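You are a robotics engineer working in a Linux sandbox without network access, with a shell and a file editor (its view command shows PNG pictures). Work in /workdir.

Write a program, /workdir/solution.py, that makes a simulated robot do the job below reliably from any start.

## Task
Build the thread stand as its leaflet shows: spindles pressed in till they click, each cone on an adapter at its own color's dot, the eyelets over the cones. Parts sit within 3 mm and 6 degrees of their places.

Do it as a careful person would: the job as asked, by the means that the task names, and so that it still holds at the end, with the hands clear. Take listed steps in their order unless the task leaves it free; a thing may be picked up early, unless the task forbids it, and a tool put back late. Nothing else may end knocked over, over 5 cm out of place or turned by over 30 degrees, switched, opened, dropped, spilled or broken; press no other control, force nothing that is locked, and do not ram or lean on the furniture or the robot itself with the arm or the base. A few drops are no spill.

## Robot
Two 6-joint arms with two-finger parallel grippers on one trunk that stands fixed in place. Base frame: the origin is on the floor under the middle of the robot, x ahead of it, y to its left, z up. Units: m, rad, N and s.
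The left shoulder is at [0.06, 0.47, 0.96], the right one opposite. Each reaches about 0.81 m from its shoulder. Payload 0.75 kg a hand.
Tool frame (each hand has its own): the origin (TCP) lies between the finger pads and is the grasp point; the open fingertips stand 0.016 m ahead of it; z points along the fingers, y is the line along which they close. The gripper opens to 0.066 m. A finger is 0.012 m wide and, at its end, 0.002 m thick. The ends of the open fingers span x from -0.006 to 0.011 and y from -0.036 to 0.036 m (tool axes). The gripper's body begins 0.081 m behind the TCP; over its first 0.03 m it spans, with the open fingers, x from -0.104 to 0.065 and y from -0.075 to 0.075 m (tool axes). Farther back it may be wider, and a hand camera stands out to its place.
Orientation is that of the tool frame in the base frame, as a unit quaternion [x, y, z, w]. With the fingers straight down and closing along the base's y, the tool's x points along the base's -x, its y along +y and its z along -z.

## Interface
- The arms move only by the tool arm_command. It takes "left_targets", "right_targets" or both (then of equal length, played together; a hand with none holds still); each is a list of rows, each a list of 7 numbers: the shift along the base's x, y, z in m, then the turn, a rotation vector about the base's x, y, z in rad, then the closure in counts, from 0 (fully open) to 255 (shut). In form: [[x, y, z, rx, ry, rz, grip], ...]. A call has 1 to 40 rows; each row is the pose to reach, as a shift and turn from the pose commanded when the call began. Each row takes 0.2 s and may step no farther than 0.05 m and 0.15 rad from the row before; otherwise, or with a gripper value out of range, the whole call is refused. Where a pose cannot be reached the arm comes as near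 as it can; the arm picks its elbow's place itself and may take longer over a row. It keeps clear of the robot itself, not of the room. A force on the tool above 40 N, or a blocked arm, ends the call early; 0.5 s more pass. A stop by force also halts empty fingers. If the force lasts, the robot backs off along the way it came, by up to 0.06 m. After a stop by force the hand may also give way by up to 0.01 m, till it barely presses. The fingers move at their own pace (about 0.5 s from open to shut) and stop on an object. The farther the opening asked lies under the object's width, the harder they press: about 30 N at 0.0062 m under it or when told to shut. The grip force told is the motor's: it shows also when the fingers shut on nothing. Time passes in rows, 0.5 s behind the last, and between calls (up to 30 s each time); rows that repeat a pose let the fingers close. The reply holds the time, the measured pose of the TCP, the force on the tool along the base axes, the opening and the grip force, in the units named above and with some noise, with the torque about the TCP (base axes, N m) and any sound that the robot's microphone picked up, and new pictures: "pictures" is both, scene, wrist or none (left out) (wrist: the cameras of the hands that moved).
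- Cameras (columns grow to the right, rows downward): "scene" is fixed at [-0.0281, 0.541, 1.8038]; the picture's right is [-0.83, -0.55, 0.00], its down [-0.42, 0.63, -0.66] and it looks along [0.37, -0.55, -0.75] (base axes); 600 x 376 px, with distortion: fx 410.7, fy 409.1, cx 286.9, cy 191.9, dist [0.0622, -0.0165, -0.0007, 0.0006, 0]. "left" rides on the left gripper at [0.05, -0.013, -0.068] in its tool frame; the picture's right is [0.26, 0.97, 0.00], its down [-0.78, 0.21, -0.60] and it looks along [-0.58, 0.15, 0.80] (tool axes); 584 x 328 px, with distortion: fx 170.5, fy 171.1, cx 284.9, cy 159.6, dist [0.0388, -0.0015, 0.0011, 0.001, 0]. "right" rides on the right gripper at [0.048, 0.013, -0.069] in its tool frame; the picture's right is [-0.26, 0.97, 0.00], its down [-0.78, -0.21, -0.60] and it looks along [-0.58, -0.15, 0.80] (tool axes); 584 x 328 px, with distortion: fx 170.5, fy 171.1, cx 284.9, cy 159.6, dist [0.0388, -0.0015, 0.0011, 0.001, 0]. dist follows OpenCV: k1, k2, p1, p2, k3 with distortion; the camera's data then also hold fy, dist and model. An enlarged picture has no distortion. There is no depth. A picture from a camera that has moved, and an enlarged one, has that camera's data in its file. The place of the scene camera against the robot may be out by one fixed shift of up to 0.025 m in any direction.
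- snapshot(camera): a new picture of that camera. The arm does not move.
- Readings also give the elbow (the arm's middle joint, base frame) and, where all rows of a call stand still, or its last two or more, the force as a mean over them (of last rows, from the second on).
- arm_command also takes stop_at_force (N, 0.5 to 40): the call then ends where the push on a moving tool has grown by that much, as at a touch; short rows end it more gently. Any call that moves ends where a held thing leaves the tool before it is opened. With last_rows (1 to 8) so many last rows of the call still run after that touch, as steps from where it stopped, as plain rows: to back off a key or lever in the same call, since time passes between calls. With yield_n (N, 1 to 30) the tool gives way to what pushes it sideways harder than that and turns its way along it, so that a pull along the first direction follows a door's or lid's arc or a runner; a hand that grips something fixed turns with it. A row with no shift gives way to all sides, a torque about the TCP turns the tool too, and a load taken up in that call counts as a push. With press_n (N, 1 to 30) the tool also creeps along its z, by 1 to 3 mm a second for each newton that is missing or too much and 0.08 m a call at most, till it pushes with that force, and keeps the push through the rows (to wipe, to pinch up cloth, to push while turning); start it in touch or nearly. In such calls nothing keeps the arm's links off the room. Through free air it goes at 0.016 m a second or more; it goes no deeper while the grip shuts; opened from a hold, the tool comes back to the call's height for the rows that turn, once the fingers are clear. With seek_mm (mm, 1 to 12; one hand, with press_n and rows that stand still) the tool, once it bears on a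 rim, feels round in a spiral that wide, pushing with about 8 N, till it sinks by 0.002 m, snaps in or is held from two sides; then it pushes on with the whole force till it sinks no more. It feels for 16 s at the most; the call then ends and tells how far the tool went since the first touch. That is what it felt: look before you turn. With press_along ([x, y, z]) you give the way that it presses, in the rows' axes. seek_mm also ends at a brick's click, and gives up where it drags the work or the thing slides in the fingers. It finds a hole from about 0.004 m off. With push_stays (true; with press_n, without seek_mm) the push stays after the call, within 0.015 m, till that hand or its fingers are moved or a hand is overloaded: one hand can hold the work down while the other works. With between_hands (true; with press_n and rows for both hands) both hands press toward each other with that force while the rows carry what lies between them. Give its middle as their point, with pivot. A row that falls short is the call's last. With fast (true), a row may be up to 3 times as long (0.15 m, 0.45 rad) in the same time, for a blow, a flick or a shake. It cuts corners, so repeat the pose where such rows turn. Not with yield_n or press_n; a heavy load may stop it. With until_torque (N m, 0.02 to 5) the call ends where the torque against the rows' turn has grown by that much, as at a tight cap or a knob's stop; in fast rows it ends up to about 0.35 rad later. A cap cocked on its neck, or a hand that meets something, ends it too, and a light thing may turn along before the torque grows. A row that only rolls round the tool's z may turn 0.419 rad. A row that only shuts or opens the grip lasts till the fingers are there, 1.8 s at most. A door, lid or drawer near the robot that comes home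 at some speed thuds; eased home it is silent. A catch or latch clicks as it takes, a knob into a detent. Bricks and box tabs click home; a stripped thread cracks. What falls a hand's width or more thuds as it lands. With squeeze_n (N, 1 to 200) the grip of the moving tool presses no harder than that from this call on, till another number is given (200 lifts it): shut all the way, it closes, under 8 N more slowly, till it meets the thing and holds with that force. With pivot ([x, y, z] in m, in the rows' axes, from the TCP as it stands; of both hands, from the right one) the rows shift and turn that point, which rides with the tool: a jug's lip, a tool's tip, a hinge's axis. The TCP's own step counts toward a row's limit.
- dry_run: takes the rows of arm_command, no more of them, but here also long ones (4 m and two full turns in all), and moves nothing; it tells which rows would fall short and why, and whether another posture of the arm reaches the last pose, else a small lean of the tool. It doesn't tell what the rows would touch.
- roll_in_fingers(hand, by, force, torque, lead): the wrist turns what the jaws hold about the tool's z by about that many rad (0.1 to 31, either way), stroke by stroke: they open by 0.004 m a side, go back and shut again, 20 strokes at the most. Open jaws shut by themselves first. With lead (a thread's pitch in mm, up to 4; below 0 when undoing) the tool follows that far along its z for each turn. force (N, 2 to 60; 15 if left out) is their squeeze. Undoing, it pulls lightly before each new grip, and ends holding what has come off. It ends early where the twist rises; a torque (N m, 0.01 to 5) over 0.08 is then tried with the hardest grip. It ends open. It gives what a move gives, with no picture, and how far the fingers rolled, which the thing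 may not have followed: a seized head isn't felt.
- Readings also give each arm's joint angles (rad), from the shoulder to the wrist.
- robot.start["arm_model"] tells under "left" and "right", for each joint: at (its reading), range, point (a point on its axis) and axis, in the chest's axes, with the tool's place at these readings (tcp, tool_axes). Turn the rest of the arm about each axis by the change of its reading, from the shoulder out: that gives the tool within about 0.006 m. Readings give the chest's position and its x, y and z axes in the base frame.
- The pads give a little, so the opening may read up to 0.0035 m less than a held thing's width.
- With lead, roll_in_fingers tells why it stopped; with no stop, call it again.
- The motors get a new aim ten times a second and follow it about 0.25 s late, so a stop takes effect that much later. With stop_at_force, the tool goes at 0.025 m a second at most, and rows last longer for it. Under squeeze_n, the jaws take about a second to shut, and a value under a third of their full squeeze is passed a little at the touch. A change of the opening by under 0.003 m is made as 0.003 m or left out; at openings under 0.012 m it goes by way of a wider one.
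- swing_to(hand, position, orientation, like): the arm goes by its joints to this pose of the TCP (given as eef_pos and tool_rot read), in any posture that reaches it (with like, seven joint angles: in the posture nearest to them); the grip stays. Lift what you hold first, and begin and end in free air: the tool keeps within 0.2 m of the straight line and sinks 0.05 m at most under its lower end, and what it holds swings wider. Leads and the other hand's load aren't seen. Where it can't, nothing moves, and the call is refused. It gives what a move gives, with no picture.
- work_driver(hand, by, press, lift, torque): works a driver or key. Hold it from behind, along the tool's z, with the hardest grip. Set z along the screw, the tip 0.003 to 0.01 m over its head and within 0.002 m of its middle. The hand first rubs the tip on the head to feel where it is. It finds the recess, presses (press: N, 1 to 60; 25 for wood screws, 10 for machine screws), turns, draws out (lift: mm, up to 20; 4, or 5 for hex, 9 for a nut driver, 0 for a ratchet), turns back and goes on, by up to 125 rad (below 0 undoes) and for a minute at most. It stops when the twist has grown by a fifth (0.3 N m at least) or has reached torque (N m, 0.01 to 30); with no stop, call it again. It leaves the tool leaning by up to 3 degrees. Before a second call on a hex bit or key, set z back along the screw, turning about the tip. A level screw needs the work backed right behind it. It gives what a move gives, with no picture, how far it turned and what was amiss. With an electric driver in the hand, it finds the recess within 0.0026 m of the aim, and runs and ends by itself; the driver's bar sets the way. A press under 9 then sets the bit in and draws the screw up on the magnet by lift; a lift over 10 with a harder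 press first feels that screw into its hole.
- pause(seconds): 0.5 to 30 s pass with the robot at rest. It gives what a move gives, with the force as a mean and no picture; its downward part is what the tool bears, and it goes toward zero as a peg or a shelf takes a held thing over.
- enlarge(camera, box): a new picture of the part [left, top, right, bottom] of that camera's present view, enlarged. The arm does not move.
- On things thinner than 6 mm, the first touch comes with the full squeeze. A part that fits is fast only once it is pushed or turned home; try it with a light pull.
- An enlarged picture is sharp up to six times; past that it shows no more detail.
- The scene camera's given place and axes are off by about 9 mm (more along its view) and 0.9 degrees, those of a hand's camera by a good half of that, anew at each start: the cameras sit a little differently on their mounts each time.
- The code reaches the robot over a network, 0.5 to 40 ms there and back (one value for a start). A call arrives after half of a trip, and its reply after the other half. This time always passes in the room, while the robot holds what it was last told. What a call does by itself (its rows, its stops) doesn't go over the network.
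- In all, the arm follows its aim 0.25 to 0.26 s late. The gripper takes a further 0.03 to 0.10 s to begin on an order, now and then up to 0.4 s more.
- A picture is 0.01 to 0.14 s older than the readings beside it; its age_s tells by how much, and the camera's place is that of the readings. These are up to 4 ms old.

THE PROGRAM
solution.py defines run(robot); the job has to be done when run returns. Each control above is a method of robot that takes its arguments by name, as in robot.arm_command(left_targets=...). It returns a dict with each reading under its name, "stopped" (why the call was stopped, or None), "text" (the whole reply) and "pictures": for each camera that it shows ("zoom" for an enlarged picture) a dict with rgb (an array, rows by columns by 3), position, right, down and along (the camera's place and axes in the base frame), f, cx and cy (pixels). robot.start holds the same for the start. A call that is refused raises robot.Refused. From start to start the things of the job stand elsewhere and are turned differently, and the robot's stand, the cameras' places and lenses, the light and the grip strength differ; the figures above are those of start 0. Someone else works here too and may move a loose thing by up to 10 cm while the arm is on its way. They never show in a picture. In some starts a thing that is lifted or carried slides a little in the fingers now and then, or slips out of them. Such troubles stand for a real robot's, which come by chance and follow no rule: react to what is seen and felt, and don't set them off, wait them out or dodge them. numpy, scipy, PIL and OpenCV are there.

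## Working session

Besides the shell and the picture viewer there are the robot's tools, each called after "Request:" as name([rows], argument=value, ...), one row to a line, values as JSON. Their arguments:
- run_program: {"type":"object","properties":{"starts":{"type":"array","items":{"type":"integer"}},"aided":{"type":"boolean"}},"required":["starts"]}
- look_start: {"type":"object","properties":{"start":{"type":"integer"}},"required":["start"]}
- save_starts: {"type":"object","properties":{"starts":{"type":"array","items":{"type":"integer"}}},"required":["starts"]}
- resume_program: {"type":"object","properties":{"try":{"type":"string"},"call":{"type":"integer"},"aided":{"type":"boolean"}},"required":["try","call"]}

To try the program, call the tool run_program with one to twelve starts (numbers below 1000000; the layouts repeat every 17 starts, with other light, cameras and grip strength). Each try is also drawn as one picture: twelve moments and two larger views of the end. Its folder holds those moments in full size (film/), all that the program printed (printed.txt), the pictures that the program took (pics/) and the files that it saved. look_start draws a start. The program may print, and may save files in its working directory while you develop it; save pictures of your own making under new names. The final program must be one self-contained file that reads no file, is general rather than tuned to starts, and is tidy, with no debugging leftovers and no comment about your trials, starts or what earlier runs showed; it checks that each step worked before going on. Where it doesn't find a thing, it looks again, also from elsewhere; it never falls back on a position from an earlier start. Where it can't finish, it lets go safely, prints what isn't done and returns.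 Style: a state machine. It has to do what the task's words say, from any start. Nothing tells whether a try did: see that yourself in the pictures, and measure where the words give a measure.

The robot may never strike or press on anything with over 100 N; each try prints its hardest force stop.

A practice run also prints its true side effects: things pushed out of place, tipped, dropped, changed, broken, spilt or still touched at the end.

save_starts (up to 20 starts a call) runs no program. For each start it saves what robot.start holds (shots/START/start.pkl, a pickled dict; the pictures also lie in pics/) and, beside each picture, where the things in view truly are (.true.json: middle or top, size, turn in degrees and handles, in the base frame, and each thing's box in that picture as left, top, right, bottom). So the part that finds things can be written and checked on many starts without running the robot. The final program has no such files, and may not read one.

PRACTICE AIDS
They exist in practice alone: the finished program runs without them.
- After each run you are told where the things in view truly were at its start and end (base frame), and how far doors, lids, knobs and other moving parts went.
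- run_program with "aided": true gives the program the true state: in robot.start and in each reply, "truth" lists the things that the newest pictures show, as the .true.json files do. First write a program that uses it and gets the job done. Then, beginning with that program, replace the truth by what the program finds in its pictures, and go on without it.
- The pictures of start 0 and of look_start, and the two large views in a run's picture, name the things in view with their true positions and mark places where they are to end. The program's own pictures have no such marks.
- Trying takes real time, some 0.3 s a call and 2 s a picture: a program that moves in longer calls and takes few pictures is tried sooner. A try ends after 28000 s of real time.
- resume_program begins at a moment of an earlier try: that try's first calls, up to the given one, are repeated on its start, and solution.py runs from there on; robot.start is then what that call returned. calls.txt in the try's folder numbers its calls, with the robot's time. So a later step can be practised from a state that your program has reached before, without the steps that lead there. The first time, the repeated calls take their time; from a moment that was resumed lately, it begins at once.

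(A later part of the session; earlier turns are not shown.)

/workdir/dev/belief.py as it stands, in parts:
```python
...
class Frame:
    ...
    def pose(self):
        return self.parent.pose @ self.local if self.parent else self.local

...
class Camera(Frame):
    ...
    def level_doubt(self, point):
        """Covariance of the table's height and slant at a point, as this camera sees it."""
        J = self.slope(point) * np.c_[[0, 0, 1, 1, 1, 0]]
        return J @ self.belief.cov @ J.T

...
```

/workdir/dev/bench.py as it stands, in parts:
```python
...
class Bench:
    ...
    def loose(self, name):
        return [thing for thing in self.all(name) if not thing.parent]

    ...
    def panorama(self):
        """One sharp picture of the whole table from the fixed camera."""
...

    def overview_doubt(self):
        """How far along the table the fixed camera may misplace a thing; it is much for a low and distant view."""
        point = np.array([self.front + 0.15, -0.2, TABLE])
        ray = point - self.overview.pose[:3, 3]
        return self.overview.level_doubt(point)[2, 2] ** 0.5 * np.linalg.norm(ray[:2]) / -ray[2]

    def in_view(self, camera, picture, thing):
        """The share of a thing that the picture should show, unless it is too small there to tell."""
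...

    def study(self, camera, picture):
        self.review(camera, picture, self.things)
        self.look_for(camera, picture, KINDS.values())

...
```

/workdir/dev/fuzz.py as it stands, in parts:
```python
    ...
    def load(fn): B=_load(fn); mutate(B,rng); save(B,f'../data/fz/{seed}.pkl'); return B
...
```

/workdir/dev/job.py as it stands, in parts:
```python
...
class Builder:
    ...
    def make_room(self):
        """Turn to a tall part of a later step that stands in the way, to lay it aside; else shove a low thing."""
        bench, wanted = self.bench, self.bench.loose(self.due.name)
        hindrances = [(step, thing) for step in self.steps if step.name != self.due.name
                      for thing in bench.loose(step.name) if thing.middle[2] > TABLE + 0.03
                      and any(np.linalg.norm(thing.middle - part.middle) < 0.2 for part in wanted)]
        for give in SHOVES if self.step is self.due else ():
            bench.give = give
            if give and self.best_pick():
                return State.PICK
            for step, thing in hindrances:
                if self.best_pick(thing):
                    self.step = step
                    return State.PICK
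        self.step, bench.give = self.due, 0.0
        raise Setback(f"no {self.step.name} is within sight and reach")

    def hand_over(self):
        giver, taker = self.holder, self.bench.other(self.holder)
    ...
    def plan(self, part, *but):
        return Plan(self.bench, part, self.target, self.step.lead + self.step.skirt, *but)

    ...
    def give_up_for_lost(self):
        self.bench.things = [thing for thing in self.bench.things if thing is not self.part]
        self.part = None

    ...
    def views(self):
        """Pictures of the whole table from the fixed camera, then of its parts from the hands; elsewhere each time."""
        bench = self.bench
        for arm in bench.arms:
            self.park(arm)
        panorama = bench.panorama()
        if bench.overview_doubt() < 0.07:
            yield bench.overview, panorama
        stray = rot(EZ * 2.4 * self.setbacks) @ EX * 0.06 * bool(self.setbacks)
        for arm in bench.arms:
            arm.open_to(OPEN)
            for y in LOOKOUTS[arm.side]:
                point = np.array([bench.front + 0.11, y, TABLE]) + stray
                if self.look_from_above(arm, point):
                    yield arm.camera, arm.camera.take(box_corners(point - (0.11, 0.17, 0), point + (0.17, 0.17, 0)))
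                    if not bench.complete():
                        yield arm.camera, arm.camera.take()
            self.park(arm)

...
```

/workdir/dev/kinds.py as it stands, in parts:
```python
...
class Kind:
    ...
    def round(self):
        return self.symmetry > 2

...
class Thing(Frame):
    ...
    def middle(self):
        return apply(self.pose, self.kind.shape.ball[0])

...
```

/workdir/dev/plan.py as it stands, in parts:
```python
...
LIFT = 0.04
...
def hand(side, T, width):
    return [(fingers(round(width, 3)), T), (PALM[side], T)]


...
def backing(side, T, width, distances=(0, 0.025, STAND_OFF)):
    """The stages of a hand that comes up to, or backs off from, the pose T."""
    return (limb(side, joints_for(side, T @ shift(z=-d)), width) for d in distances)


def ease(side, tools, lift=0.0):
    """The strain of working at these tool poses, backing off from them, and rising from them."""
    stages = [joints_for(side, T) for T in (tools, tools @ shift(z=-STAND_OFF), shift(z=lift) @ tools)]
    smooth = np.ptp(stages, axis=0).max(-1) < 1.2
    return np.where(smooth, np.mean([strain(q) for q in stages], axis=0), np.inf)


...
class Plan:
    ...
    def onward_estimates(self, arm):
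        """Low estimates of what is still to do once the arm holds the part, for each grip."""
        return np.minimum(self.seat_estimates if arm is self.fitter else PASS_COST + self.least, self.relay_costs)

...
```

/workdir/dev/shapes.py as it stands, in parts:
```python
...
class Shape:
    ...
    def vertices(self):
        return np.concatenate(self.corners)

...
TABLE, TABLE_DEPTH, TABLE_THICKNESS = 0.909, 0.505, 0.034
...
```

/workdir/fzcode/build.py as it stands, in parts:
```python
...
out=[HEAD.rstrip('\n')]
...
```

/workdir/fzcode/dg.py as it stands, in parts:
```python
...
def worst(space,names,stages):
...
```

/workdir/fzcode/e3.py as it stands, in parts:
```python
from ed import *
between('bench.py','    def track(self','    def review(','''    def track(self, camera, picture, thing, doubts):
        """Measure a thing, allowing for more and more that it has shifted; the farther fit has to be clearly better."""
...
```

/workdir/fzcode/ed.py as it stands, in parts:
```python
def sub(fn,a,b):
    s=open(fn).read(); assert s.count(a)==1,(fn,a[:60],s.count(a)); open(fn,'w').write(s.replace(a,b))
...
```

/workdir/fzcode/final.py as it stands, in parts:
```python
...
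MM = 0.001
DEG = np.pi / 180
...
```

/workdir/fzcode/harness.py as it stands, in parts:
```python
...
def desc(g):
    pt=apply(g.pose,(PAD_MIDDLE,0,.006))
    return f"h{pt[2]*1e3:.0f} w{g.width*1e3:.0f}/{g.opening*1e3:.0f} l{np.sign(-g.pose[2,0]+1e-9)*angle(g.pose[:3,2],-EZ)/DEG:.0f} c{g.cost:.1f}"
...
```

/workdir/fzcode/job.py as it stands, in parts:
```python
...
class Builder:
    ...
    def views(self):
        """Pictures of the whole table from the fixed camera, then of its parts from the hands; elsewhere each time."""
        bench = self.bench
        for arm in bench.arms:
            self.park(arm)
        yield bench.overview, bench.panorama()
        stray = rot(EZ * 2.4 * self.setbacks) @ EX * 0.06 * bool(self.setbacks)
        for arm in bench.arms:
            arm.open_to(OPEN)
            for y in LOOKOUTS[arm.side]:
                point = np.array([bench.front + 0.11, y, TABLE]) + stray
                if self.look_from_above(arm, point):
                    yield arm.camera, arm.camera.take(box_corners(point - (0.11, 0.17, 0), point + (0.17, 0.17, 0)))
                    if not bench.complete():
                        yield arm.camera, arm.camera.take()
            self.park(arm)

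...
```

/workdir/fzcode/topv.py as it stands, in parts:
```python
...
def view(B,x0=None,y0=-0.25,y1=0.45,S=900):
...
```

```bash
cd /workdir/dev; cat plan.py
```

```text
from bench import *

# ---------------------------------------------------------------- planning grips and ways

DOWN = np.diag([-1.0, 1.0, -1.0])
PAD_MIDDLE = 0.003
STAND_OFF = 0.055
HOVER = 0.015
LIFT = 0.04
ROLL = 0.17
GAP, AMPLE_GAP = 0.015, 0.05
PASS_COST, RELAY_COST, ASLANT_COST = 3.0, 8.0, 30.0
SHOVABLE = (SPOOL, THIMBLE, ADAPTER, BASE)
# The least room, and ample room, for the fingers, the rest of the hand, the forearm and a load.
AT_WORK = np.array([(1.2, 7), (5, 20), (10, 25), (1, 5)]) * MM
ON_THE_WAY = np.array([(2, 25), (4, 30), (8, 30), (2, 25)]) * MM

# Where each shape may be gripped: the point and the width (mm), the jaws' turn (degrees), and how bad a place it is.
HOLDS = {SPINDLE: [((0, 0, z), 11, 0 * EZ, cost) for z, cost in ((17, 0.2), (25, 0), (33, 0.15), (42, 0.5), (52, 0.9))]
         + [((-16, 0, 2), 4, 90 * EX, 1)],
         ADAPTER: [((0, 0, 16), 22.5, 0 * EZ, 0), ((0, 0, 7), 24, 0 * EZ, 1), ((0, 0, 21), 21.5, 0 * EZ, 0.6)],
         CONE: [((0, 0, 57), 34.5, 0 * EZ, 0), ((0, 0, 25), 40, 0 * EZ, 1)],
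         MAST: [((0, 0, z), width, spin * EZ, cost) for width, spin in ((24, 0), (8, 90))
                for z, cost in ((50, 0.3), (80, 0), (100, 0), (122, 0.1))]
         + [((x, 0, z), 24, 0 * EZ, cost) for x in (-4.5, 4.5) for z, cost in ((80, 2.5), (102, 2.8), (122, 3.2))],
         BAR: [(point, width, (spin + half) * EZ, cost) for half in (0, 180) for point, width, spin, cost in
               (((0, 0, 14), 32, 0, 0), ((0, 0, 10), 20, 90, 0.2), ((0, 66, 3), 10, 90, 4), ((0, -66, 3), 10, 90, 4))]}
Grip = namedtuple("Grip", "pose width opening cost")
Option = namedtuple("Option", "cost choice")
NO_OPTION = Option(np.inf, None)


def between(a, A, b, B, enough):
    """The room between two placed shapes, if it is less than enough."""
    T, room = inv(A) @ B, enough
    for shape, points in ((a, apply(T, b.cloud)), (b, apply(inv(T), a.vertices))):
        near = ((points > shape.bounds[0] - enough) & (points < shape.bounds[1] + enough)).all(1)
        if near.any():
            room = min(room, shape.distance(points[near]).min())
    return room


def hand(side, T, width):
    return [(fingers(round(width, 3)), T), (PALM[side], T)]


class Space:
    """The free room among some solids, over the table and short of the wall."""

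    def __init__(self, solids, floor=-np.inf, wall=-np.inf, give=0.0):
        self.solids, self.floor, self.wall = solids, floor, wall
        self.gives = [give * (shape in SHOVABLE) for shape, _ in solids]
        self.middles = np.array([apply(T, shape.ball[0]) for shape, T in solids])
        self.radii = np.array([shape.ball[1] for shape, _ in solids])

    def room(self, shape, T, enough):
        _, y, z = apply(T, shape.vertices).min(0)
        room = min(enough, z - self.floor, y - self.wall)
        apart = np.linalg.norm(self.middles - apply(T, shape.ball[0]), axis=1) - self.radii - shape.ball[1]
        for k in np.argsort(apart):
            if room > max(apart[k], 0):
                room = between(shape, T, *self.solids[k], room - self.gives[k]) + self.gives[k]
        return room

    def crowding(self, parts, margins=AT_WORK):
        """0 where all of an arm's parts have ample room, 1 or more where one has too little."""
        worst = 0.0
        for (shape, T), (least, ample) in zip(parts, margins):
            if worst < 1:
                worst = max(worst, (ample - self.room(shape, T, ample)) / (ample - least))
        return worst

    def cost(self, stages):
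        """The cost of the most crowded of several stages of a move."""
        worst = 0.0
        for parts in stages:
            worst = max(worst, self.crowding(parts))
            if worst >= 1:
                return np.inf
        return 4 * worst ** 2


def space_for(bench, arm, *but):
    return Space(bench.obstacles(arm.load, *but) + bench.other(arm).body(), TABLE, bench.wall, bench.give)


def nearest_arm(bench, T):
    return min(bench.arms, key=lambda arm: np.linalg.norm(SHOULDER[arm.side] - T[:3, 3]))


def limb(side, q, width):
    """Fingers, hand and forearm at a posture."""
    points, _, tool = chain(side, q)
    return hand(side, tool, width) + [(LINK, along(points[3] - points[2], points[2]))]


def laden(arm, q):
    """Fingers, hand, forearm and load, if any, at a posture."""
    parts = limb(arm.side, q, arm.width)
    return parts + [(arm.load.kind.shape, parts[0][1] @ arm.load.local)] if arm.load else parts


def backing(side, T, width, distances=(0, 0.025, STAND_OFF)):
    """The stages of a hand that comes up to, or backs off from, the pose T."""
    return (limb(side, joints_for(side, T @ shift(z=-d)), width) for d in distances)


def ease(side, tools, lift=0.0):
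    """The strain of working at these tool poses, backing off from them, and rising from them."""
    stages = [joints_for(side, T) for T in (tools, tools @ shift(z=-STAND_OFF), shift(z=lift) @ tools)]
    smooth = np.ptp(stages, axis=0).max(-1) < 1.2
    return np.where(smooth, np.mean([strain(q) for q in stages], axis=0), np.inf)


def brink(bench, T):
    """How likely a part carried there is to go over the table's front edge if it drops: 0 to 1."""
    return np.clip(1 - (T[..., 0, 3] - bench.front) / (0.05 + 0.5 * np.abs(T[..., 2, 3] - TABLE)), 0, 1)


def from_above(tools):
    """Which tool poses suit work on the table: pointing down, the jaws about level, and no part too low."""
    clear = [(tools[..., 2, :3] @ shape.vertices.T).min(-1) + tools[..., 2, 3] > TABLE + least + 0.3 * MM
             for (shape, _), (least, _) in zip(hand("right", tools, 0.03), AT_WORK)]
    return (tools[..., 2, 2] < -0.55) & (np.abs(tools[..., 2, 1]) < 0.15) & clear[0] & clear[1]


def cheapest(estimates, settle, limit=300, best=NO_OPTION, surcharge=lambda *index: 0):
    """The best option that settle(*index) gives, trying the indices in the order of their low estimates."""
    for k in np.argsort(estimates, axis=None, kind="stable")[:limit]:
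        index = np.unravel_index(k, estimates.shape)
        if not estimates[index] < best.cost - 0.15:
            break
        extra, choice = settle(*index)
        if estimates[index] + extra < best.cost:  # The surcharge is slow to work out.
            best = min(best, Option(estimates[index] + extra + surcharge(*index), choice), key=lambda o: o.cost)
    return best


@lru_cache(maxsize=None)
def grips_on(shape, camera):
    """The tool poses in a shape's frame, leaning either way, in which the open hand has room round it."""
    grips, itself = [], Space([(shape, np.eye(4))])
    for point, width, spin, cost in HOLDS[shape]:
        for lean in np.arange(-165, 180, 15) * DEG:
            R = rot(spin * DEG) @ rot(-EY * lean) @ DOWN
            for depth, play, extra in ((4, 7, 0), (9, 7, 0.4), (9, 4, 1.2), (12, 5, 2.0)):
                T = pose(R, np.array(point) * MM) @ shift(-PAD_MIDDLE, 0, -depth * MM)
                opening = (width + 2 * play) * MM
                crowding = itself.crowding(hand("right", T, opening), AT_WORK * (1, 0.55))
                if crowding < 1 and shape.distance((T @ camera.told_mount)[:3, 3]) > 0.025:
                    unseen = 2.5 * blur(camera, shape, T, width * MM) / MM
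                    grips.append(Grip(T, width * MM, opening, cost + extra + 2 * crowding ** 2 + unseen))
    return grips


def blur(camera, shape, T, width):
    """How unsure the hand's camera leaves the sideways place of the foot of a shape that is gripped at T."""
    camera.view.pose = T @ camera.told_mount
    line = outline(camera.view, shape, np.eye(4), [(fingers(width), T)])
    J = leverage(camera.view, line, np.zeros(3))
    doubt = np.linalg.inv(J.T @ (J * line.weights[:, None]) + np.linalg.inv(spread(2 * MM, 4 * DEG)))
    return np.sqrt(doubt[0, 0] + doubt[1, 1])


class Plan:
    """How one part gets to its seat: in the grip it is picked with, by way of the other hand, or of the table."""

    # What handing over from each grip costs beyond the best case; it is much the same for any seat.
    pass_costs = {}
    rng = np.random.default_rng(0)

    def __init__(self, bench, part, seat, lead, *but):
        self.bench, self.part, self.lead, kind = bench, part, lead, part.kind
        self.fitter = nearest_arm(bench, seat)
        self.space = Space(bench.obstacles(part, *but), TABLE, bench.wall, bench.give)
        self.seats, self.grips = seat @ kind.twins, grips_on(kind.shape, self.fitter.camera)
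        self.poses = kind.twins @ np.array([grip.pose for grip in self.grips])[:, None]
        self.costs = np.array([grip.cost for grip in self.grips])
        self.seat_estimates = self.seat_ease(seat @ self.poses).min(1)
        self.least = (self.seat_estimates + self.costs).min()
        self.seat_cost = lru_cache(None)(lambda k: self.seating(self.grips[k]).cost)
        self.rests, self.crossings = kind.rests, {}
        relays = [np.where(from_above(rest @ self.poses).any(1), 2 * n, np.inf) for n, rest in enumerate(self.rests)]
        self.relay_costs = self.least + RELAY_COST + np.min(relays, axis=0)

    def seat_ease(self, tools):
        """The strain of seating the part from these tool poses; they should point down and keep its foot in view."""
        eyes = tools @ self.fitter.camera.told_mount
        foot = np.einsum("...ji,...j->...i", eyes[..., :3, :3], self.seats[0, :3, 3] - EZ * 0.008 - eyes[..., :3, 3])
        unseen = (np.abs(np.arctan2(foot[..., 1], foot[..., 2])) / DEG - 36).clip(0, 8) / 2
        return ease(self.fitter.side, tools, self.lead + HOVER) + 1.5 * (1 + tools[..., 2, 2]) + unseen

    def seating(self, grip):
        """The best way round to seat the part in this grip: its pose on the seat."""
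        side, tools = self.fitter.side, self.seats @ grip.pose

        def settle(k):
            lifted = [limb(side, joints_for(side, shift(z=z) @ tools[k]), grip.width)
                      for z in (self.lead / 2, self.lead + HOVER)]
            return self.space.cost([*backing(side, tools[k], grip.opening), *lifted]), self.seats[k]
        return cheapest(self.seat_ease(tools), settle)

    def pressing(self):
        """The best grip on the seated part for a hard push: so low that sliding fingertips soon meet its flange."""
        side, tools = self.fitter.side, self.part.pose @ self.poses
        tips = self.poses[..., 2, :3] @ FINGERTIP + self.poses[..., 2, 3]
        estimates = ease(side, tools) + self.costs[:, None] + 300 * tips + 5 * (1 + tools[..., 2, 2])

        def settle(k, j):
            grip = self.grips[k]._replace(pose=self.poses[k, j])
            return self.space.cost(backing(side, tools[k, j], grip.opening)), grip
        return cheapest(np.where(tools[..., 2, 2] < -0.6, estimates, np.inf), settle)

    def picking(self, best, aside=False):
        """The part, an arm and a grip to pick it up with, for its seat or to be laid aside, if that beats the best."""
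        tools, arms = self.part.pose @ self.poses, self.bench.arms
        onward = np.array([self.relay_costs if aside else self.onward_estimates(arm) for arm in arms])
        estimates = np.array([ease(arm.side, tools, LIFT) for arm in arms]) + (self.costs + onward)[..., None]

        def settle(a, k, j):
            arm, grip = arms[a], self.grips[k]._replace(pose=self.poses[k, j])
            lifted = limb(arm.side, joints_for(arm.side, shift(z=LIFT) @ tools[k, j]), grip.width)
            cost = self.space.cost([*backing(arm.side, tools[k, j], grip.opening), lifted])
            if np.isfinite(cost) and not aside:
                cost += self.onward_cost(arm, k) - onward[a, k]
            return cost, (self.part, arm, grip)
        return cheapest(estimates, settle, 6000, best, lambda a, k, j: 0 if aside else self.crossing_cost(arms[a], k))

    def onward_estimates(self, arm):
        """Low estimates of what is still to do once the arm holds the part, for each grip."""
        return np.minimum(self.seat_estimates if arm is self.fitter else PASS_COST + self.least, self.relay_costs)

    def onward_cost(self, arm, k):
        if arm is self.fitter:
            return min(self.seat_cost(k), self.relay_costs[k])
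        key = self.part.kind, k
        if key not in self.pass_costs:
            self.pass_costs[key] = max(self.taking(arm, self.grips[k], self.hands_cost).cost - self.least, 0)
        return min(PASS_COST + self.least + self.pass_costs[key], self.relay_costs[k])

    def must_cross(self, arm, k):
        """Whether the arm can get the part from that grip to the fitting hand only by way of the table."""
        return arm is not self.fitter and self.onward_cost(arm, k) > self.least + RELAY_COST - 0.01

    def crossing_cost(self, arm, k):
        """How much harder than usual it is to get the part across the table from that grip, if it has to."""
        if not self.must_cross(arm, k):
            return 0.0
        if k not in self.crossings:
            self.crossings[k] = self.laying(arm, self.grips[k], best=Option(ASLANT_COST, None)).cost
        return max(self.crossings[k] - self.least - RELAY_COST / 2, 0)

    def hands_cost(self, giver, held, grip):
        """How much the two hands crowd each other while one comes up and the other leaves."""
        cost, pairs = 0.0, ((giver, held, self.bench.other(giver), grip), (self.bench.other(giver), grip, giver, held))
        for holder, hold, mover, move in pairs:
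            if np.isfinite(cost):
                space = Space(hand(holder.side, hold.pose, hold.width))
                cost += space.cost(hand(mover.side, move.pose @ shift(z=-d), move.opening) for d in (0, 0.03))
        return Option(cost, grip)

    def taking(self, giver, held, judge):
        """The best grip for the fitting hand to take the part over with, if that beats laying it down."""
        apart = np.linalg.norm(self.poses[..., :3, 3] - held.pose[:3, 3], axis=-1)
        facing = self.poses[..., :3, 2] @ held.pose[:3, 2]
        estimates = (self.costs + self.seat_estimates)[:, None] + np.maximum(facing + 0.3, 0)
        estimates = np.where((facing < 0.35) & (apart > 0.016), estimates, np.inf)

        def settle(k, j):
            cost, choice = judge(giver, held, self.grips[k]._replace(pose=self.poses[k, j]))
            return cost + (self.seat_cost(k) - self.seat_estimates[k] if np.isfinite(cost) else 0), choice
        return cheapest(estimates, settle, 300, Option(self.least + RELAY_COST - PASS_COST, None))

    def passing(self, giver, held):
        """The part's pose where the hands meet, and the other hand's grip."""
        rng, taker = self.rng, self.bench.other(giver)
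        meetings = np.tile(np.eye(4), (16000, 1, 1))
        meetings[:, :3, :3] = Rotation.random(len(meetings), rng).as_matrix()
        low = np.array([max(self.bench.front + 0.03, 0.38), -0.14, TABLE + 0.11])
        meetings[:, :3, 3] = low + rng.random((len(meetings), 3)) * (0.12, 0.28, 0.2)
        meetings = meetings @ inv(shift(*self.part.kind.shape.ball[0]))
        risks = 6 * (meetings[:, 2, 3] - low[2]) + 1.5 * brink(self.bench, meetings)
        giving = ease(giver.side, meetings @ held.pose) + risks
        best = np.argsort(giving)[:3000]
        meetings, giving = meetings[best], giving[best]

        def judge(giver, held, grip):
            cost = self.hands_cost(giver, held, grip).cost
            if not np.isfinite(cost):
                return NO_OPTION

            def settle(k):
                stages = [*backing(giver.side, meetings[k] @ held.pose, held.opening, (0, STAND_OFF)),
                          *backing(taker.side, meetings[k] @ grip.pose, grip.opening, (0, STAND_OFF))]
                worst = max(self.space.crowding(parts, ON_THE_WAY * 1.5) for parts in stages)
                return 4 * worst ** 2 if worst < 1 else np.inf, (meetings[k], grip)
            meeting = cheapest(giving + ease(taker.side, meetings @ grip.pose), settle, 40)
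            return Option(cost + meeting.cost - giving[0], meeting.choice)
        return self.taking(giver, held, judge)

    def laying(self, arm, held, shunned=(), best=NO_OPTION):
        """A pose in which the arm can lay the part on the table, clear of everything and easy to pick up again."""
        kind, beside = self.part.kind, Space(self.space.solids)

        def settle(k):
            room = beside.room(kind.shape, places[k], rooms[k])
            if room < GAP:
                return NO_OPTION
            picker, grip, _ = regrips[later[:, k].argmin()]
            stages = [*backing(arm.side, tools[k], held.opening),
                      *backing(picker.side, spots[k] @ grip.pose, grip.opening)]
            return 60 * (rooms[k] - room) + self.space.cost(stages), places[k]
        for poses, rest, cost in self.releases(arm, held):
            regrips = self.regrips(rest) if len(poses) and cost < best.cost else []
            if regrips:
                spots, places, rooms = self.free_places(arm, held, poses)
                tools, middles = places @ held.pose, (places @ shift(*kind.shape.ball[0]))[:, :3, 3]
                later = np.array([ease(picker.side, spots @ grip.pose, LIFT) + cost for picker, grip, cost in regrips])
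                brinks = (self.bench.front + ROLL - middles[:, 0]).clip(0)
                risks = kind.round * (10 if upright(rest) else 50 + 5 * cost) * brinks + 60 * (AMPLE_GAP - rooms)
                hinders = sum(80 * (0.1 + kind.shape.ball[1] - np.linalg.norm(middles - thing.middle, axis=1)).clip(0)
                              for thing in shunned if thing is not self.part)
                estimates = cost + ease(arm.side, tools, LIFT) + later.min(0) + risks + hinders
                best = cheapest(estimates, settle, 3000, best)
        return best

    def free_places(self, arm, held, poses):
        """Random spots on the table, the part's pose at each, and at most how much room it has there."""
        bench, shape, spots = self.bench, self.part.kind.shape, np.tile(np.eye(4), (60000, 1, 1))
        low, high = (bench.front + 0.04, bench.wall + 0.12), (bench.front + 0.3, 0.42)
        spots[:, :3, :3] = turn(0, 1, self.rng.uniform(-np.pi, np.pi, len(spots)))
        spots[:, :2, 3] = self.rng.uniform(low, high, (len(spots), 2))
        places = spots @ self.rng.choice(poses, len(spots))
        reached = np.isfinite(ease(arm.side, places @ held.pose, LIFT))
        spots, places = spots[reached], places[reached]
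        ends = shape.vertices[np.r_[shape.vertices.argmin(0), shape.vertices.argmax(0)]]
        ends = ends @ places[:, :3, :3].transpose(0, 2, 1) + places[:, None, :3, 3]
        rooms = np.min([other.distance(apply(inv(T), ends)) for other, T in self.space.solids], axis=(0, 2))
        rooms = np.minimum(rooms, 0.4 * (ends[..., 0].min(1) - bench.front))
        free = rooms > GAP
        return spots[free], places[free], np.minimum(rooms[free], AMPLE_GAP)

    def releases(self, arm, held):
        """The part's poses over the room's origin in which the arm can let it go, the rest it comes to, and a cost."""
        kind = self.part.kind
        for rest in self.rests:
            poses = rest @ kind.twins
            yield poses[from_above(poses @ held.pose)], rest, 0
        # Failing those, it is let go aslant with its lowest point on the table, and settles by itself.
        for lean in range(-30, 50, 15):
            tool = pose(rot(-EY * lean * DEG) @ DOWN)
            T = tool @ inv(held.pose)
            parts = zip([*hand(arm.side, tool, held.opening), (kind.shape, T)], (4 * MM, 9 * MM, MM))
            lowest = min(apply(S, shape.vertices)[:, 2].min() - margin for (shape, S), margin in parts)
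            x, y, z = apply(T, kind.shape.ball[0])
            yield np.array([shift(-x, -y, TABLE - lowest) @ T]), self.rests[0], ASLANT_COST + 300 * (z - lowest)

    def regrips(self, rest):
        """For either arm, the few best grips on the part as it rests so: the arm, the grip and the cost to come."""
        tools, regrips = rest @ self.poses, []
        handy = from_above(tools)
        for arm in self.bench.arms:
            estimates = np.where(handy.any(1), self.costs + self.onward_estimates(arm), np.inf)
            for k in np.argsort(estimates)[:min(16, np.isfinite(estimates).sum())]:
                detour = ASLANT_COST if self.must_cross(arm, k) else 2 * (arm is not self.fitter)
                cost = self.costs[k] + self.onward_cost(arm, k) + detour
                regrips.append((arm, self.grips[k]._replace(pose=tools[k, handy[k].argmax()]), cost))
        return regrips


def tucked(waist):
    return np.array([waist, -0.62, 1.75, 0.0, 1.85, 0.0])


def lookout(space, arm, point):
    """An easy posture from which the hand's camera looks down on a point, past the open fingers."""
    facing = np.arctan2(*(point - SHOULDER[arm.side])[1::-1])
    eye, gaze = arm.camera.local[:3, 3], unit((-0.3, 0, 1))
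    views = [(pose(rot(EZ * facing * share) @ rot(-EY * lean * DEG) @ DOWN, point) @ shift(*-(eye + gaze * distance)),
              (lean / 40) ** 2 + 8 * abs(distance - 0.33))
             for share in (0.3, 0.65, 1) for lean in range(-30, 50, 10) for distance in (0.27, 0.33, 0.39)]
    postures = joints_for(arm.side, np.array([T for T, _ in views]))

    def settle(k):
        crowding = space.crowding(limb(arm.side, postures[k], arm.width), ON_THE_WAY * 2)
        return 4 * crowding ** 2 if crowding < 1 else np.inf, postures[k]
    return cheapest(strain(postures) + [cost for _, cost in views], settle).choice


def route(bench, arm, goal, devious=False):
    """The postures to pass through on the best way to the goal, or None where every way is blocked."""
    def exits(q):
        T = tool_at(arm.side, q)
        near = [joints_for(arm.side, shift(z=up) @ T @ shift(z=-back))
                for back, up in ((0, 0.05), (0.05, 0), (0, 0.11), (0.05, 0.09))]
        near += list(q + np.eye(6)[[1, 0, 0, 4, 4]] * np.c_[[-0.2, -0.15, 0.15, -0.3, 0.3]] * devious)
        near = [[q]] + [[q, p] for p in near if np.isfinite(strain(p)) and 0 < np.abs(p - q).max() < 1]
        return near + [way + [way[-1] + share * (tucked(q[0]) - way[-1])] for way in near for share in (0.4, 1)]

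    @lru_cache(maxsize=None)
    def leg_cost(a, b):
        count, total = int(sweep(a, b) / 0.02) + 1, 0.0
        for q in np.linspace(a, b, count + 1)[1:]:
            parts = laden(arm, q)
            crowding = space.crowding(parts, ON_THE_WAY)
            if crowding > tightest:
                return np.inf
            total += (crowding ** 2 + (0.2 * brink(bench, parts[-1][1]) if arm.load else 0)) * sweep(a, b) / count
        return total

    def settle(k):
        cost = 0.0
        for a, b in zip(ways[k], ways[k][1:]):
            cost += 60 * leg_cost(tuple(a), tuple(b)) if np.isfinite(cost) else 0
        return cost, ways[k]

    space = space_for(bench, arm)
    tightest = max(1.0, *(space.crowding(laden(arm, q), ON_THE_WAY) + 0.02 for q in (arm.posture, goal)))
    ways = [out + back[::-1] for out in exits(arm.posture) for back in exits(goal)]
    lengths = np.array([sum(sweep(a, b) + 0.03 for a, b in zip(way, way[1:])) for way in ways])
    return cheapest(lengths, settle, len(ways)).choice or (None if devious else route(bench, arm, goal, True))


def sweep(a, b):
    """Roughly how far the hand travels between two postures."""
    return np.linalg.norm(np.subtract(a, b) * (0.5, 0.5, 0.4, 0.22, 0.22, 0.12))
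```

```bash
cd /workdir/dev; cat z12.py dg.py z16.py; ls ../runs/050_start185 ../runs/050_start185/st | head -40; python lg.py 050_start185 2>/dev/null | tail -30
```

```text
from harness import *
for f in sorted(glob.glob(f'/workdir/runs/{sys.argv[1]}/st/*.pkl')):
    n=int(f.split('/')[-1][:4])
    if n not in map(int,sys.argv[2:]) or 'PICK' not in f and 'SURVEY' not in f: continue
    B=load(f); b=B.bench
    print(f[-16:],f'front {b.front:.3f} wall {b.wall:.3f} cam',mmdeg(gap(b.overview.pose,Picture(pickle.load(open('/tmp/d.pkl','rb'))).pose)) if 0 else b.overview.pose[:3,3])
    print('   '+'; '.join(f"{t.kind.name} {t.middle.round(3).tolist()} q{t.quality:.2f}{' M%d'%t.misses if t.misses else ''}" for t in b.things))
from harness import *
from collections import Counter
def worst(space,names,stages):
    w=(0,'')
    for si,parts in enumerate(stages):
        for pi,((shape,T),(least,ample)) in enumerate(zip(parts,AT_WORK)):
            _,y,z=apply(T,shape.vertices).min(0)
            rs=[(z-TABLE,'table')]+[(between(shape,T,*s,ample),n) for s,n in zip(space.solids,names)]
            r,n=min(rs)
            if r-least<w[0]: w=(r-least,f'{n}/{"FPA"[pi]}{si}')
    return w
for f in sys.argv[1:] if __name__=="__main__" else []:
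    B=load(f); b=B.bench; B.step=B.due
    for part in b.loose('spindle'):
        P=B.plan(part); tools=part.pose@P.poses; names=[t.kind.name for t in b.things if t is not part]+['corner']
        print(f,part.middle,part.pose[:3,2],'front',round(b.front,3))
        for arm in b.arms:
            e=ease(arm.side,tools,LIFT); low=np.array([(tools[...,2,:3]@s.vertices.T).min(-1)+tools[...,2,3]-TABLE for s,_ in hand('right',tools,.025)])
            ok=np.isfinite(e)&(low[0]>-.002)&(low[1]>0); on=P.onward_estimates(arm); out=[]
            for k,j in np.argwhere(ok):
                g=P.grips[k]; w=worst(P.space,names,backing(arm.side,tools[k,j],g.opening))
                out.append((-w[0],f'{desc(g)} roll{np.arcsin(tools[k,j,2,1])/DEG:.0f} e{e[k,j]:.1f} on{on[k]:.0f} {w[0]/MM:.1f} {w[1]}'))
            print('  ',arm.side,ok.sum(),[s for _,s in sorted(out)[:4]])
from harness import *
r=sys.argv[1]
for f in sorted(glob.glob(f'/workdir/runs/{r}/st/*_RECOVER.pkl'))[:int(sys.argv[2])]:
    b=load(f).bench
    print(f[-16:],f'front {b.front:.3f} wall {b.wall:.3f} doubt {b.overview_doubt():.3f}','base',b.one('base') and b.one('base').middle.round(3).tolist(),'missing',[k.name for k in KINDS.values() if len(b.all(k.name))<k.count],'weak',[(t.kind.name,t.middle.round(2).tolist(),round(float(t.quality),2),t.misses) for t in b.things if t.quality<.5])
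../runs/050_start185:
calls.txt
film
film.png
log.txt
moves.pkl
ov
pics
printed.txt
solution.py
st
truth.pkl

../runs/050_start185/st:
0000_CALIBRATE.pkl
0006_SURVEY.pkl
0039_RECOVER.pkl
0039_SURVEY.pkl
0072_RECOVER.pkl
0072_SURVEY.pkl
0102_NEXT_STEP.pkl
0102_PICK.pkl
0111_HAND_OVER.pkl
0116_RECOVER.pkl
0124_HAND_OVER.pkl
0130_RECOVER.pkl
0137_SET_DOWN.pkl
0144_PICK.pkl
0147_RECOVER.pkl
0147_SURVEY.pkl
0174_PICK.pkl
0183_RECOVER.pkl
0185_SURVEY.pkl
0212_PICK.pkl
0222_HAND_OVER.pkl
0237_LINE_UP.pkl
0256_PRESS_HOME.pkl
0265_CHECK_SEAT.pkl
0266_NEXT_STEP.pkl
0266_PICK.pkl
407 PICK mast L:h102 w8/22 l-45 c2.1 t0 xlmast xlmast | 418 SET_D xlmast xlmast xlmast
424 PICK spindle L:h2 w4/12 l90 c4.2 t104 | 435 HAND_ xlspin R:h31 w11/25 l0 c0.6 t51 xrspin | 450 LINE_ xrspin s19.7/2.6 19.8/2.3 14.6/1.7 14.5/2.2 13.3/1.7 15.4/0.7 9.8/0.2 4.4/0.3 | 467 PRESS P10:-0.0 1.7/0.3 P15:0.3 1.6/0.2 <474 heard: snap> P20:1.1* | 477 CHECK 0.6/0.1
478 PICK adapter R:h19 w22/36 l30 c1.3 t0 xradap | 488 LINE_ xradap s77.8/1.5 76.7/0.6 57.9/2.4 62.6/0.5 58.4/0.4 50.8/0.4 | 501 PRESS P4:0.4 0.2/0.3 | 510 CHECK -0.1/0.3
511 PICK adapter R:h19 w22/36 l15 c1.2 t0 xradap | 521 LINE_ xradap s75.3/1.3 75.3/1.2 59.6/1.6 63.5/0.7 59.1/0.6 52.5/0.4 | 534 PRESS P4:0.3 0.4/0.7 | 544 CHECK 0.3/0.2
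545 PICK adapter R:h19 w22/36 l0 c1.1 t0 xradap | 555 LINE_ xradap xsspin s75.0/2.3 75.1/2.2 64.5/0.7 58.5/0.5 53.2/0.4 | 566 PRESS P4:0.5 -0.3/0.5 | 576 CHECK 0.1/0.2 s0.5/0.3
578 PICK adapter | 578 MAKE_ !! make_room: no adapter is within sight and reach
578 RECOV
579 PICK adapter | 579 MAKE_ !! make_room: no adapter is within sight and reach
579 RECOV
579 SURVE xsdish
601 PICK adapter | 601 MAKE_ !! make_room: no adapter is within sight and reach
601 RECOV
601 SURVE xrdish xrdish xrdish
622 PICK adapter | 622 MAKE_ !! make_room: no adapter is within sight and reach
622 RECOV
622 SURVE xsdish
643 PICK adapter | 643 MAKE_ !! make_room: no adapter is within sight and reach
643 RECOV
643 SURVE xsleaf xlmast
664 PICK adapter | 664 MAKE_ !! make_room: no adapter is within sight and reach
664 RECOV
664 SURVE
685 PICK adapter | 685 MAKE_ !! make_room: no adapter is within sight and reach
685 RECOV
685 SURVE xsleaf xsdish
706 PICK adapter | 706 MAKE_ !! make_room: no adapter is within sight and reach
706 RECOV
706 SURVE xsleaf xsdish xlmast xlleaf xlmast xlthim xldish xlspoo xlmast xrdish xrspin xrspin xrspin xrspin xrspin xrspin
732 PICK adapter | 732 MAKE_ !! make_room: no adapter is within sight and reach
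732 RECOV | 732 FINIS
```

```bash
cd /workdir/dev; cat > z17.py <<'EOF'
from dg import *
f=sys.argv[1]
B=load(f); b=B.bench; B.step=B.due
print('; '.join(f"{t.kind.name} {t.middle.round(3).tolist()} q{t.quality:.2f}{' M%d'%t.misses if t.misses else ''}" for t in b.things))
for part in b.loose(B.step.name):
    P=B.plan(part); tools=part.pose@P.poses; names=[t.kind.name for t in b.things if t is not part]+['corner']
    print(f,part.middle,part.pose[:3,2],'front',round(b.front,3), 'least',P.least)
    for arm in b.arms:
        e=ease(arm.side,tools,LIFT); low=np.array([(tools[...,2,:3]@s.vertices.T).min(-1)+tools[...,2,3]-TABLE for s,_ in hand('right',tools,.025)])
        ok=np.isfinite(e)&(low[0]>-.002)&(low[1]>0); on=P.onward_estimates(arm); out=[]
        for k,j in np.argwhere(ok):
            g=P.grips[k]; w=worst(P.space,names,backing(arm.side,tools[k,j],g.opening))
            out.append((-w[0],f'{desc(g)} roll{np.arcsin(tools[k,j,2,1])/DEG:.0f} e{e[k,j]:.1f} on{on[k]:.0f} {w[0]/MM:.1f} {w[1]}'))
        print('  ',arm.side,ok.sum(),[s for _,s in sorted(out)[:4]])
EOF
python z17.py ../runs/050_start185/st/0578_PICK.pkl; python - <<'EOF'
import pickle
t=pickle.load(open('/workdir/runs/050_start185/truth.pkl','rb'))
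print(type(t), len(t))
try:
    last=t[-1] if isinstance(t,list) else t
    print(str(last)[:3000])
except Exception as e: print(e)
EOF
```

```text
red cone [0.344, -0.456, 0.95] q0.80; green cone [0.366, -0.331, 0.95] q0.84; blue cone [0.43, -0.495, 0.95] q0.74; vase [0.647, -0.47, 1.01] q0.64; yellow cone [0.463, -0.403, 0.95] q0.59; leaflet [0.704, 0.226, 1.042] q0.62; mast [0.548, 0.449, 0.921] q0.72; spindle [0.496, -0.265, 0.954] q0.75; adapter [0.778, -0.188, 0.92] q0.56; bar [0.541, -0.445, 0.917] q0.79; base [0.503, -0.165, 0.93] q0.98; dish [0.629, -0.362, 0.93] q0.43; spool [0.485, 0.111, 0.93] q0.61; spindle [0.483, -0.067, 0.954] q0.85; rack [0.372, 0.142, 0.923] q0.80; thimble [0.55, 0.031, 0.92] q0.38; adapter [0.492, -0.199, 0.944] q0.60; adapter [0.487, -0.133, 0.944] q0.73; adapter [0.483, -0.067, 0.944] q0.76; spindle [0.487, -0.133, 0.954] q0.79; spindle [0.492, -0.199, 0.954] q0.84
../runs/050_start185/st/0578_PICK.pkl [ 0.78 -0.19  0.92] [-0.74  0.66 -0.09] front 0.305 least 0.7434491366866982
   left 0 []
   right 0 []
<class 'list'> 15
{'name': 'cone spindle', 'centre': [0.491, -0.265, 0.954], 'size': [0.036, 0.036, 0.075], 'yaw': 72.0, 'tilt': 0, 'foot_top_z': [0.916, 0.991]}
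```

```bash
cd /workdir/dev; cat ed.py; python - <<'EOF'
from ed import *
sub('bench.py','''    def overview_doubt(self):
        """How far along the table the fixed camera may misplace a thing; it is much for a low and distant view."""
        point = np.array([self.front + 0.15, -0.2, TABLE])
        ray = point - self.overview.pose[:3, 3]
        return self.overview.level_doubt(point)[2, 2] ** 0.5 * np.linalg.norm(ray[:2]) / -ray[2]

''','')
sub('job.py','''        panorama = bench.panorama()
        if bench.overview_doubt() < 0.07:
            yield bench.overview, panorama
''','''        yield bench.overview, bench.panorama()
''')
sub('bench.py','''    def study(self, camera, picture):
''','''    def forget(self, *things):
        self.things = [thing for thing in self.things if thing not in things]

    def study(self, camera, picture):
''')
sub('job.py','''        self.bench.things = [thing for thing in self.bench.things if thing is not self.part]
''','''        self.bench.forget(self.part)
''')
sub('job.py','''        self.step, bench.give = self.due, 0.0
        raise''','''        self.step, bench.give = self.due, 0.0
        if self.setbacks % 3 == 2:  # A false sighting would keep the true part from being looked for.
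            bench.forget(*wanted)
        raise''')
EOF
grep -n "things.remove" *.py | grep -v _old; sed -n 1,140p belief.py
```

```text
def sub(fn,a,b):
    s=open(fn).read(); assert s.count(a)==1,(fn,a[:60],s.count(a)); open(fn,'w').write(s.replace(a,b))
def between(fn,a,b,new):
    s=open(fn).read(); assert s.count(a)==1,(fn,a,s.count(a)); i=s.index(a); j=s.index(b,i+1) if b else len(s); open(fn,'w').write(s[:i]+new+s[j:])
bench.py:163:            self.things.remove(thing)
bench.py:194:        self.things.remove(old)
final.py:1301:            self.things.remove(thing)
final.py:1328:        self.things.remove(old)
from vis import *
from kin import *

# ---------------------------------------------------------------- what is where, and how surely

OVERVIEW_DOUBT = spread(14 * MM, 0.8 * DEG)


class Belief:
    """One Kalman filter over the arms' joint offsets, the cameras' mounts and the poses of all things."""

    def __init__(self):
        self.frames, self.cov = [], np.zeros((0, 0))

    def add(self, frame):
        self.frames.append(frame)
        self.cov = np.pad(self.cov, (0, 6))
        return slice(len(self.cov) - 6, len(self.cov))

    def saved(self):
        return self.cov.copy(), [dict(vars(frame)) for frame in self.frames]

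    def restore(self, saved):
        self.cov = saved[0].copy()
        for frame, state in zip(self.frames, saved[1]):
            vars(frame).update(state)

    def relation(self, thing, viewer):
        """How a thing's pose against the viewer depends on the error terms, and its covariance."""
        point = thing.pose[:3, 3]
        H = thing.slope(point) - viewer.slope(point)
        return H, H @ self.cov @ H.T

    def learn(self, H, info, pull, noise):
        """Take in a measurement of H @ errors plus noise, given as its information matrix and vector."""
        gain = self.cov @ H.T @ np.linalg.inv(np.eye(6) + info @ (H @ self.cov @ H.T + noise))
        step = gain @ pull
        self.cov = self.cov - gain @ info @ H @ self.cov
        self.cov = (self.cov + self.cov.T) / 2
        for frame in self.frames:
            frame.nudge(step[frame.index])


class Frame:
    """A pose that is estimated, in the room or riding on a parent frame."""

    def __init__(self, belief, T, cov, parent=None):
        self.belief, self.index = belief, belief.add(self)
        self.put(T, cov, parent)

    def put(self, T, cov, parent=None):
        """Forget what was known; T and cov are in the parent's axes."""
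        self.local, self.parent = T, parent
        self.belief.cov[self.index] = 0
        self.belief.cov[:, self.index] = 0
        self.loosen(cov)

    def loosen(self, cov):
        self.belief.cov[self.index, self.index] += cov

    def nudge(self, d):
        self.local = moved(self.local, d)

    @property
    def pose(self):
        return self.parent.pose @ self.local if self.parent else self.local

    def slope(self, point):
        """The shift and turn at a point riding on this frame, for each error term."""
        J = self.parent.slope(point) if self.parent else np.zeros((6, len(self.belief.cov)))
        axes = self.parent.pose[:3, :3] if self.parent else np.eye(3)
        J[:, self.index] = leverage_at(point - self.pose[:3, 3], axes)
        return J


class Camera(Frame):
    """A camera whose true mount is learnt from what it sees."""

    def __init__(self, belief, robot, name, arm=None):
        self.robot, self.name, self.arm, self.casts = robot, name, arm, []
        self.view = Picture(robot.start["pictures"][name])
        if arm:
            self.told_mount = inv(arm.reading) @ self.view.pose
            super().__init__(belief, self.told_mount, spread(5 * MM, 0.6 * DEG), arm)
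        else:
            super().__init__(belief, self.view.pose, OVERVIEW_DOUBT)

    def pixels(self, points):
        self.view.pose = self.pose
        return self.view.project(points)

    def level_doubt(self, point):
        """Covariance of the table's height and slant at a point, as this camera sees it."""
        J = self.slope(point) * np.c_[[0, 0, 1, 1, 1, 0]]
        return J @ self.belief.cov @ J.T

    def shoot(self, points=None):
        """The data of a new picture: the whole view, or enlarged to what it takes to show the points."""
        size = np.array([self.view.width, self.view.height])
        part = 1.0
        if points is not None:
            pixels = self.pixels(points).clip(0, size)
            part = max((np.ptp(pixels, axis=0) / size).max() * 1.05, 1 / 6)
        if part > 0.8:
            return self.robot.snapshot(camera=self.name)["pictures"][self.name]
        corner = ((pixels.min(0) + pixels.max(0) - part * size) / 2).clip(0, size * (1 - part))
        box = [int(v) for v in np.r_[corner, corner + part * size]]
        return self.robot.enlarge(camera=self.name, box=box)["pictures"]["zoom"]

    def develop(self, data):
        """The picture, with the camera's estimated pose and its colour cast."""
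        picture = Picture(data)
        if self.arm:
            self.arm.creep_to(picture.pose @ inv(self.told_mount))
        picture.pose = self.pose
        table = picture.table_tone()
        if table is not None:
            self.casts.append(table)
        if self.casts:
            picture.cast[:2] = np.median(self.casts, axis=0)[:2]
        picture.cast[2] = picture.cast[2] if table is None else table[2]
        return picture

    def take(self, points=None):
        return self.develop(self.shoot(points))

    def measure(self, picture, thing, blockers, seen=None):
        """Fit the thing to a picture just taken and, if it is really there, learn from that."""
        picture.pose, T, kind = self.pose, thing.pose, thing.kind
        H, doubt = self.belief.relation(thing, self)
        doubt = 1.5 * doubt + kind.model_doubt
        found = (fit(picture, kind.shape, kind.sheen, T, doubt, blockers) if seen is None
                 else refine(picture, kind.shape, kind.paint, seen, T, doubt, blockers))
        step = gap(found.pose, T)
        pull = np.linalg.solve(doubt, step)
        if not kind.tracks(found) or step @ pull > 25:
            return None
        self.belief.learn(H, found.info, pull + found.info @ step, kind.model_doubt)
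        picture.pose = self.pose
        return found
```

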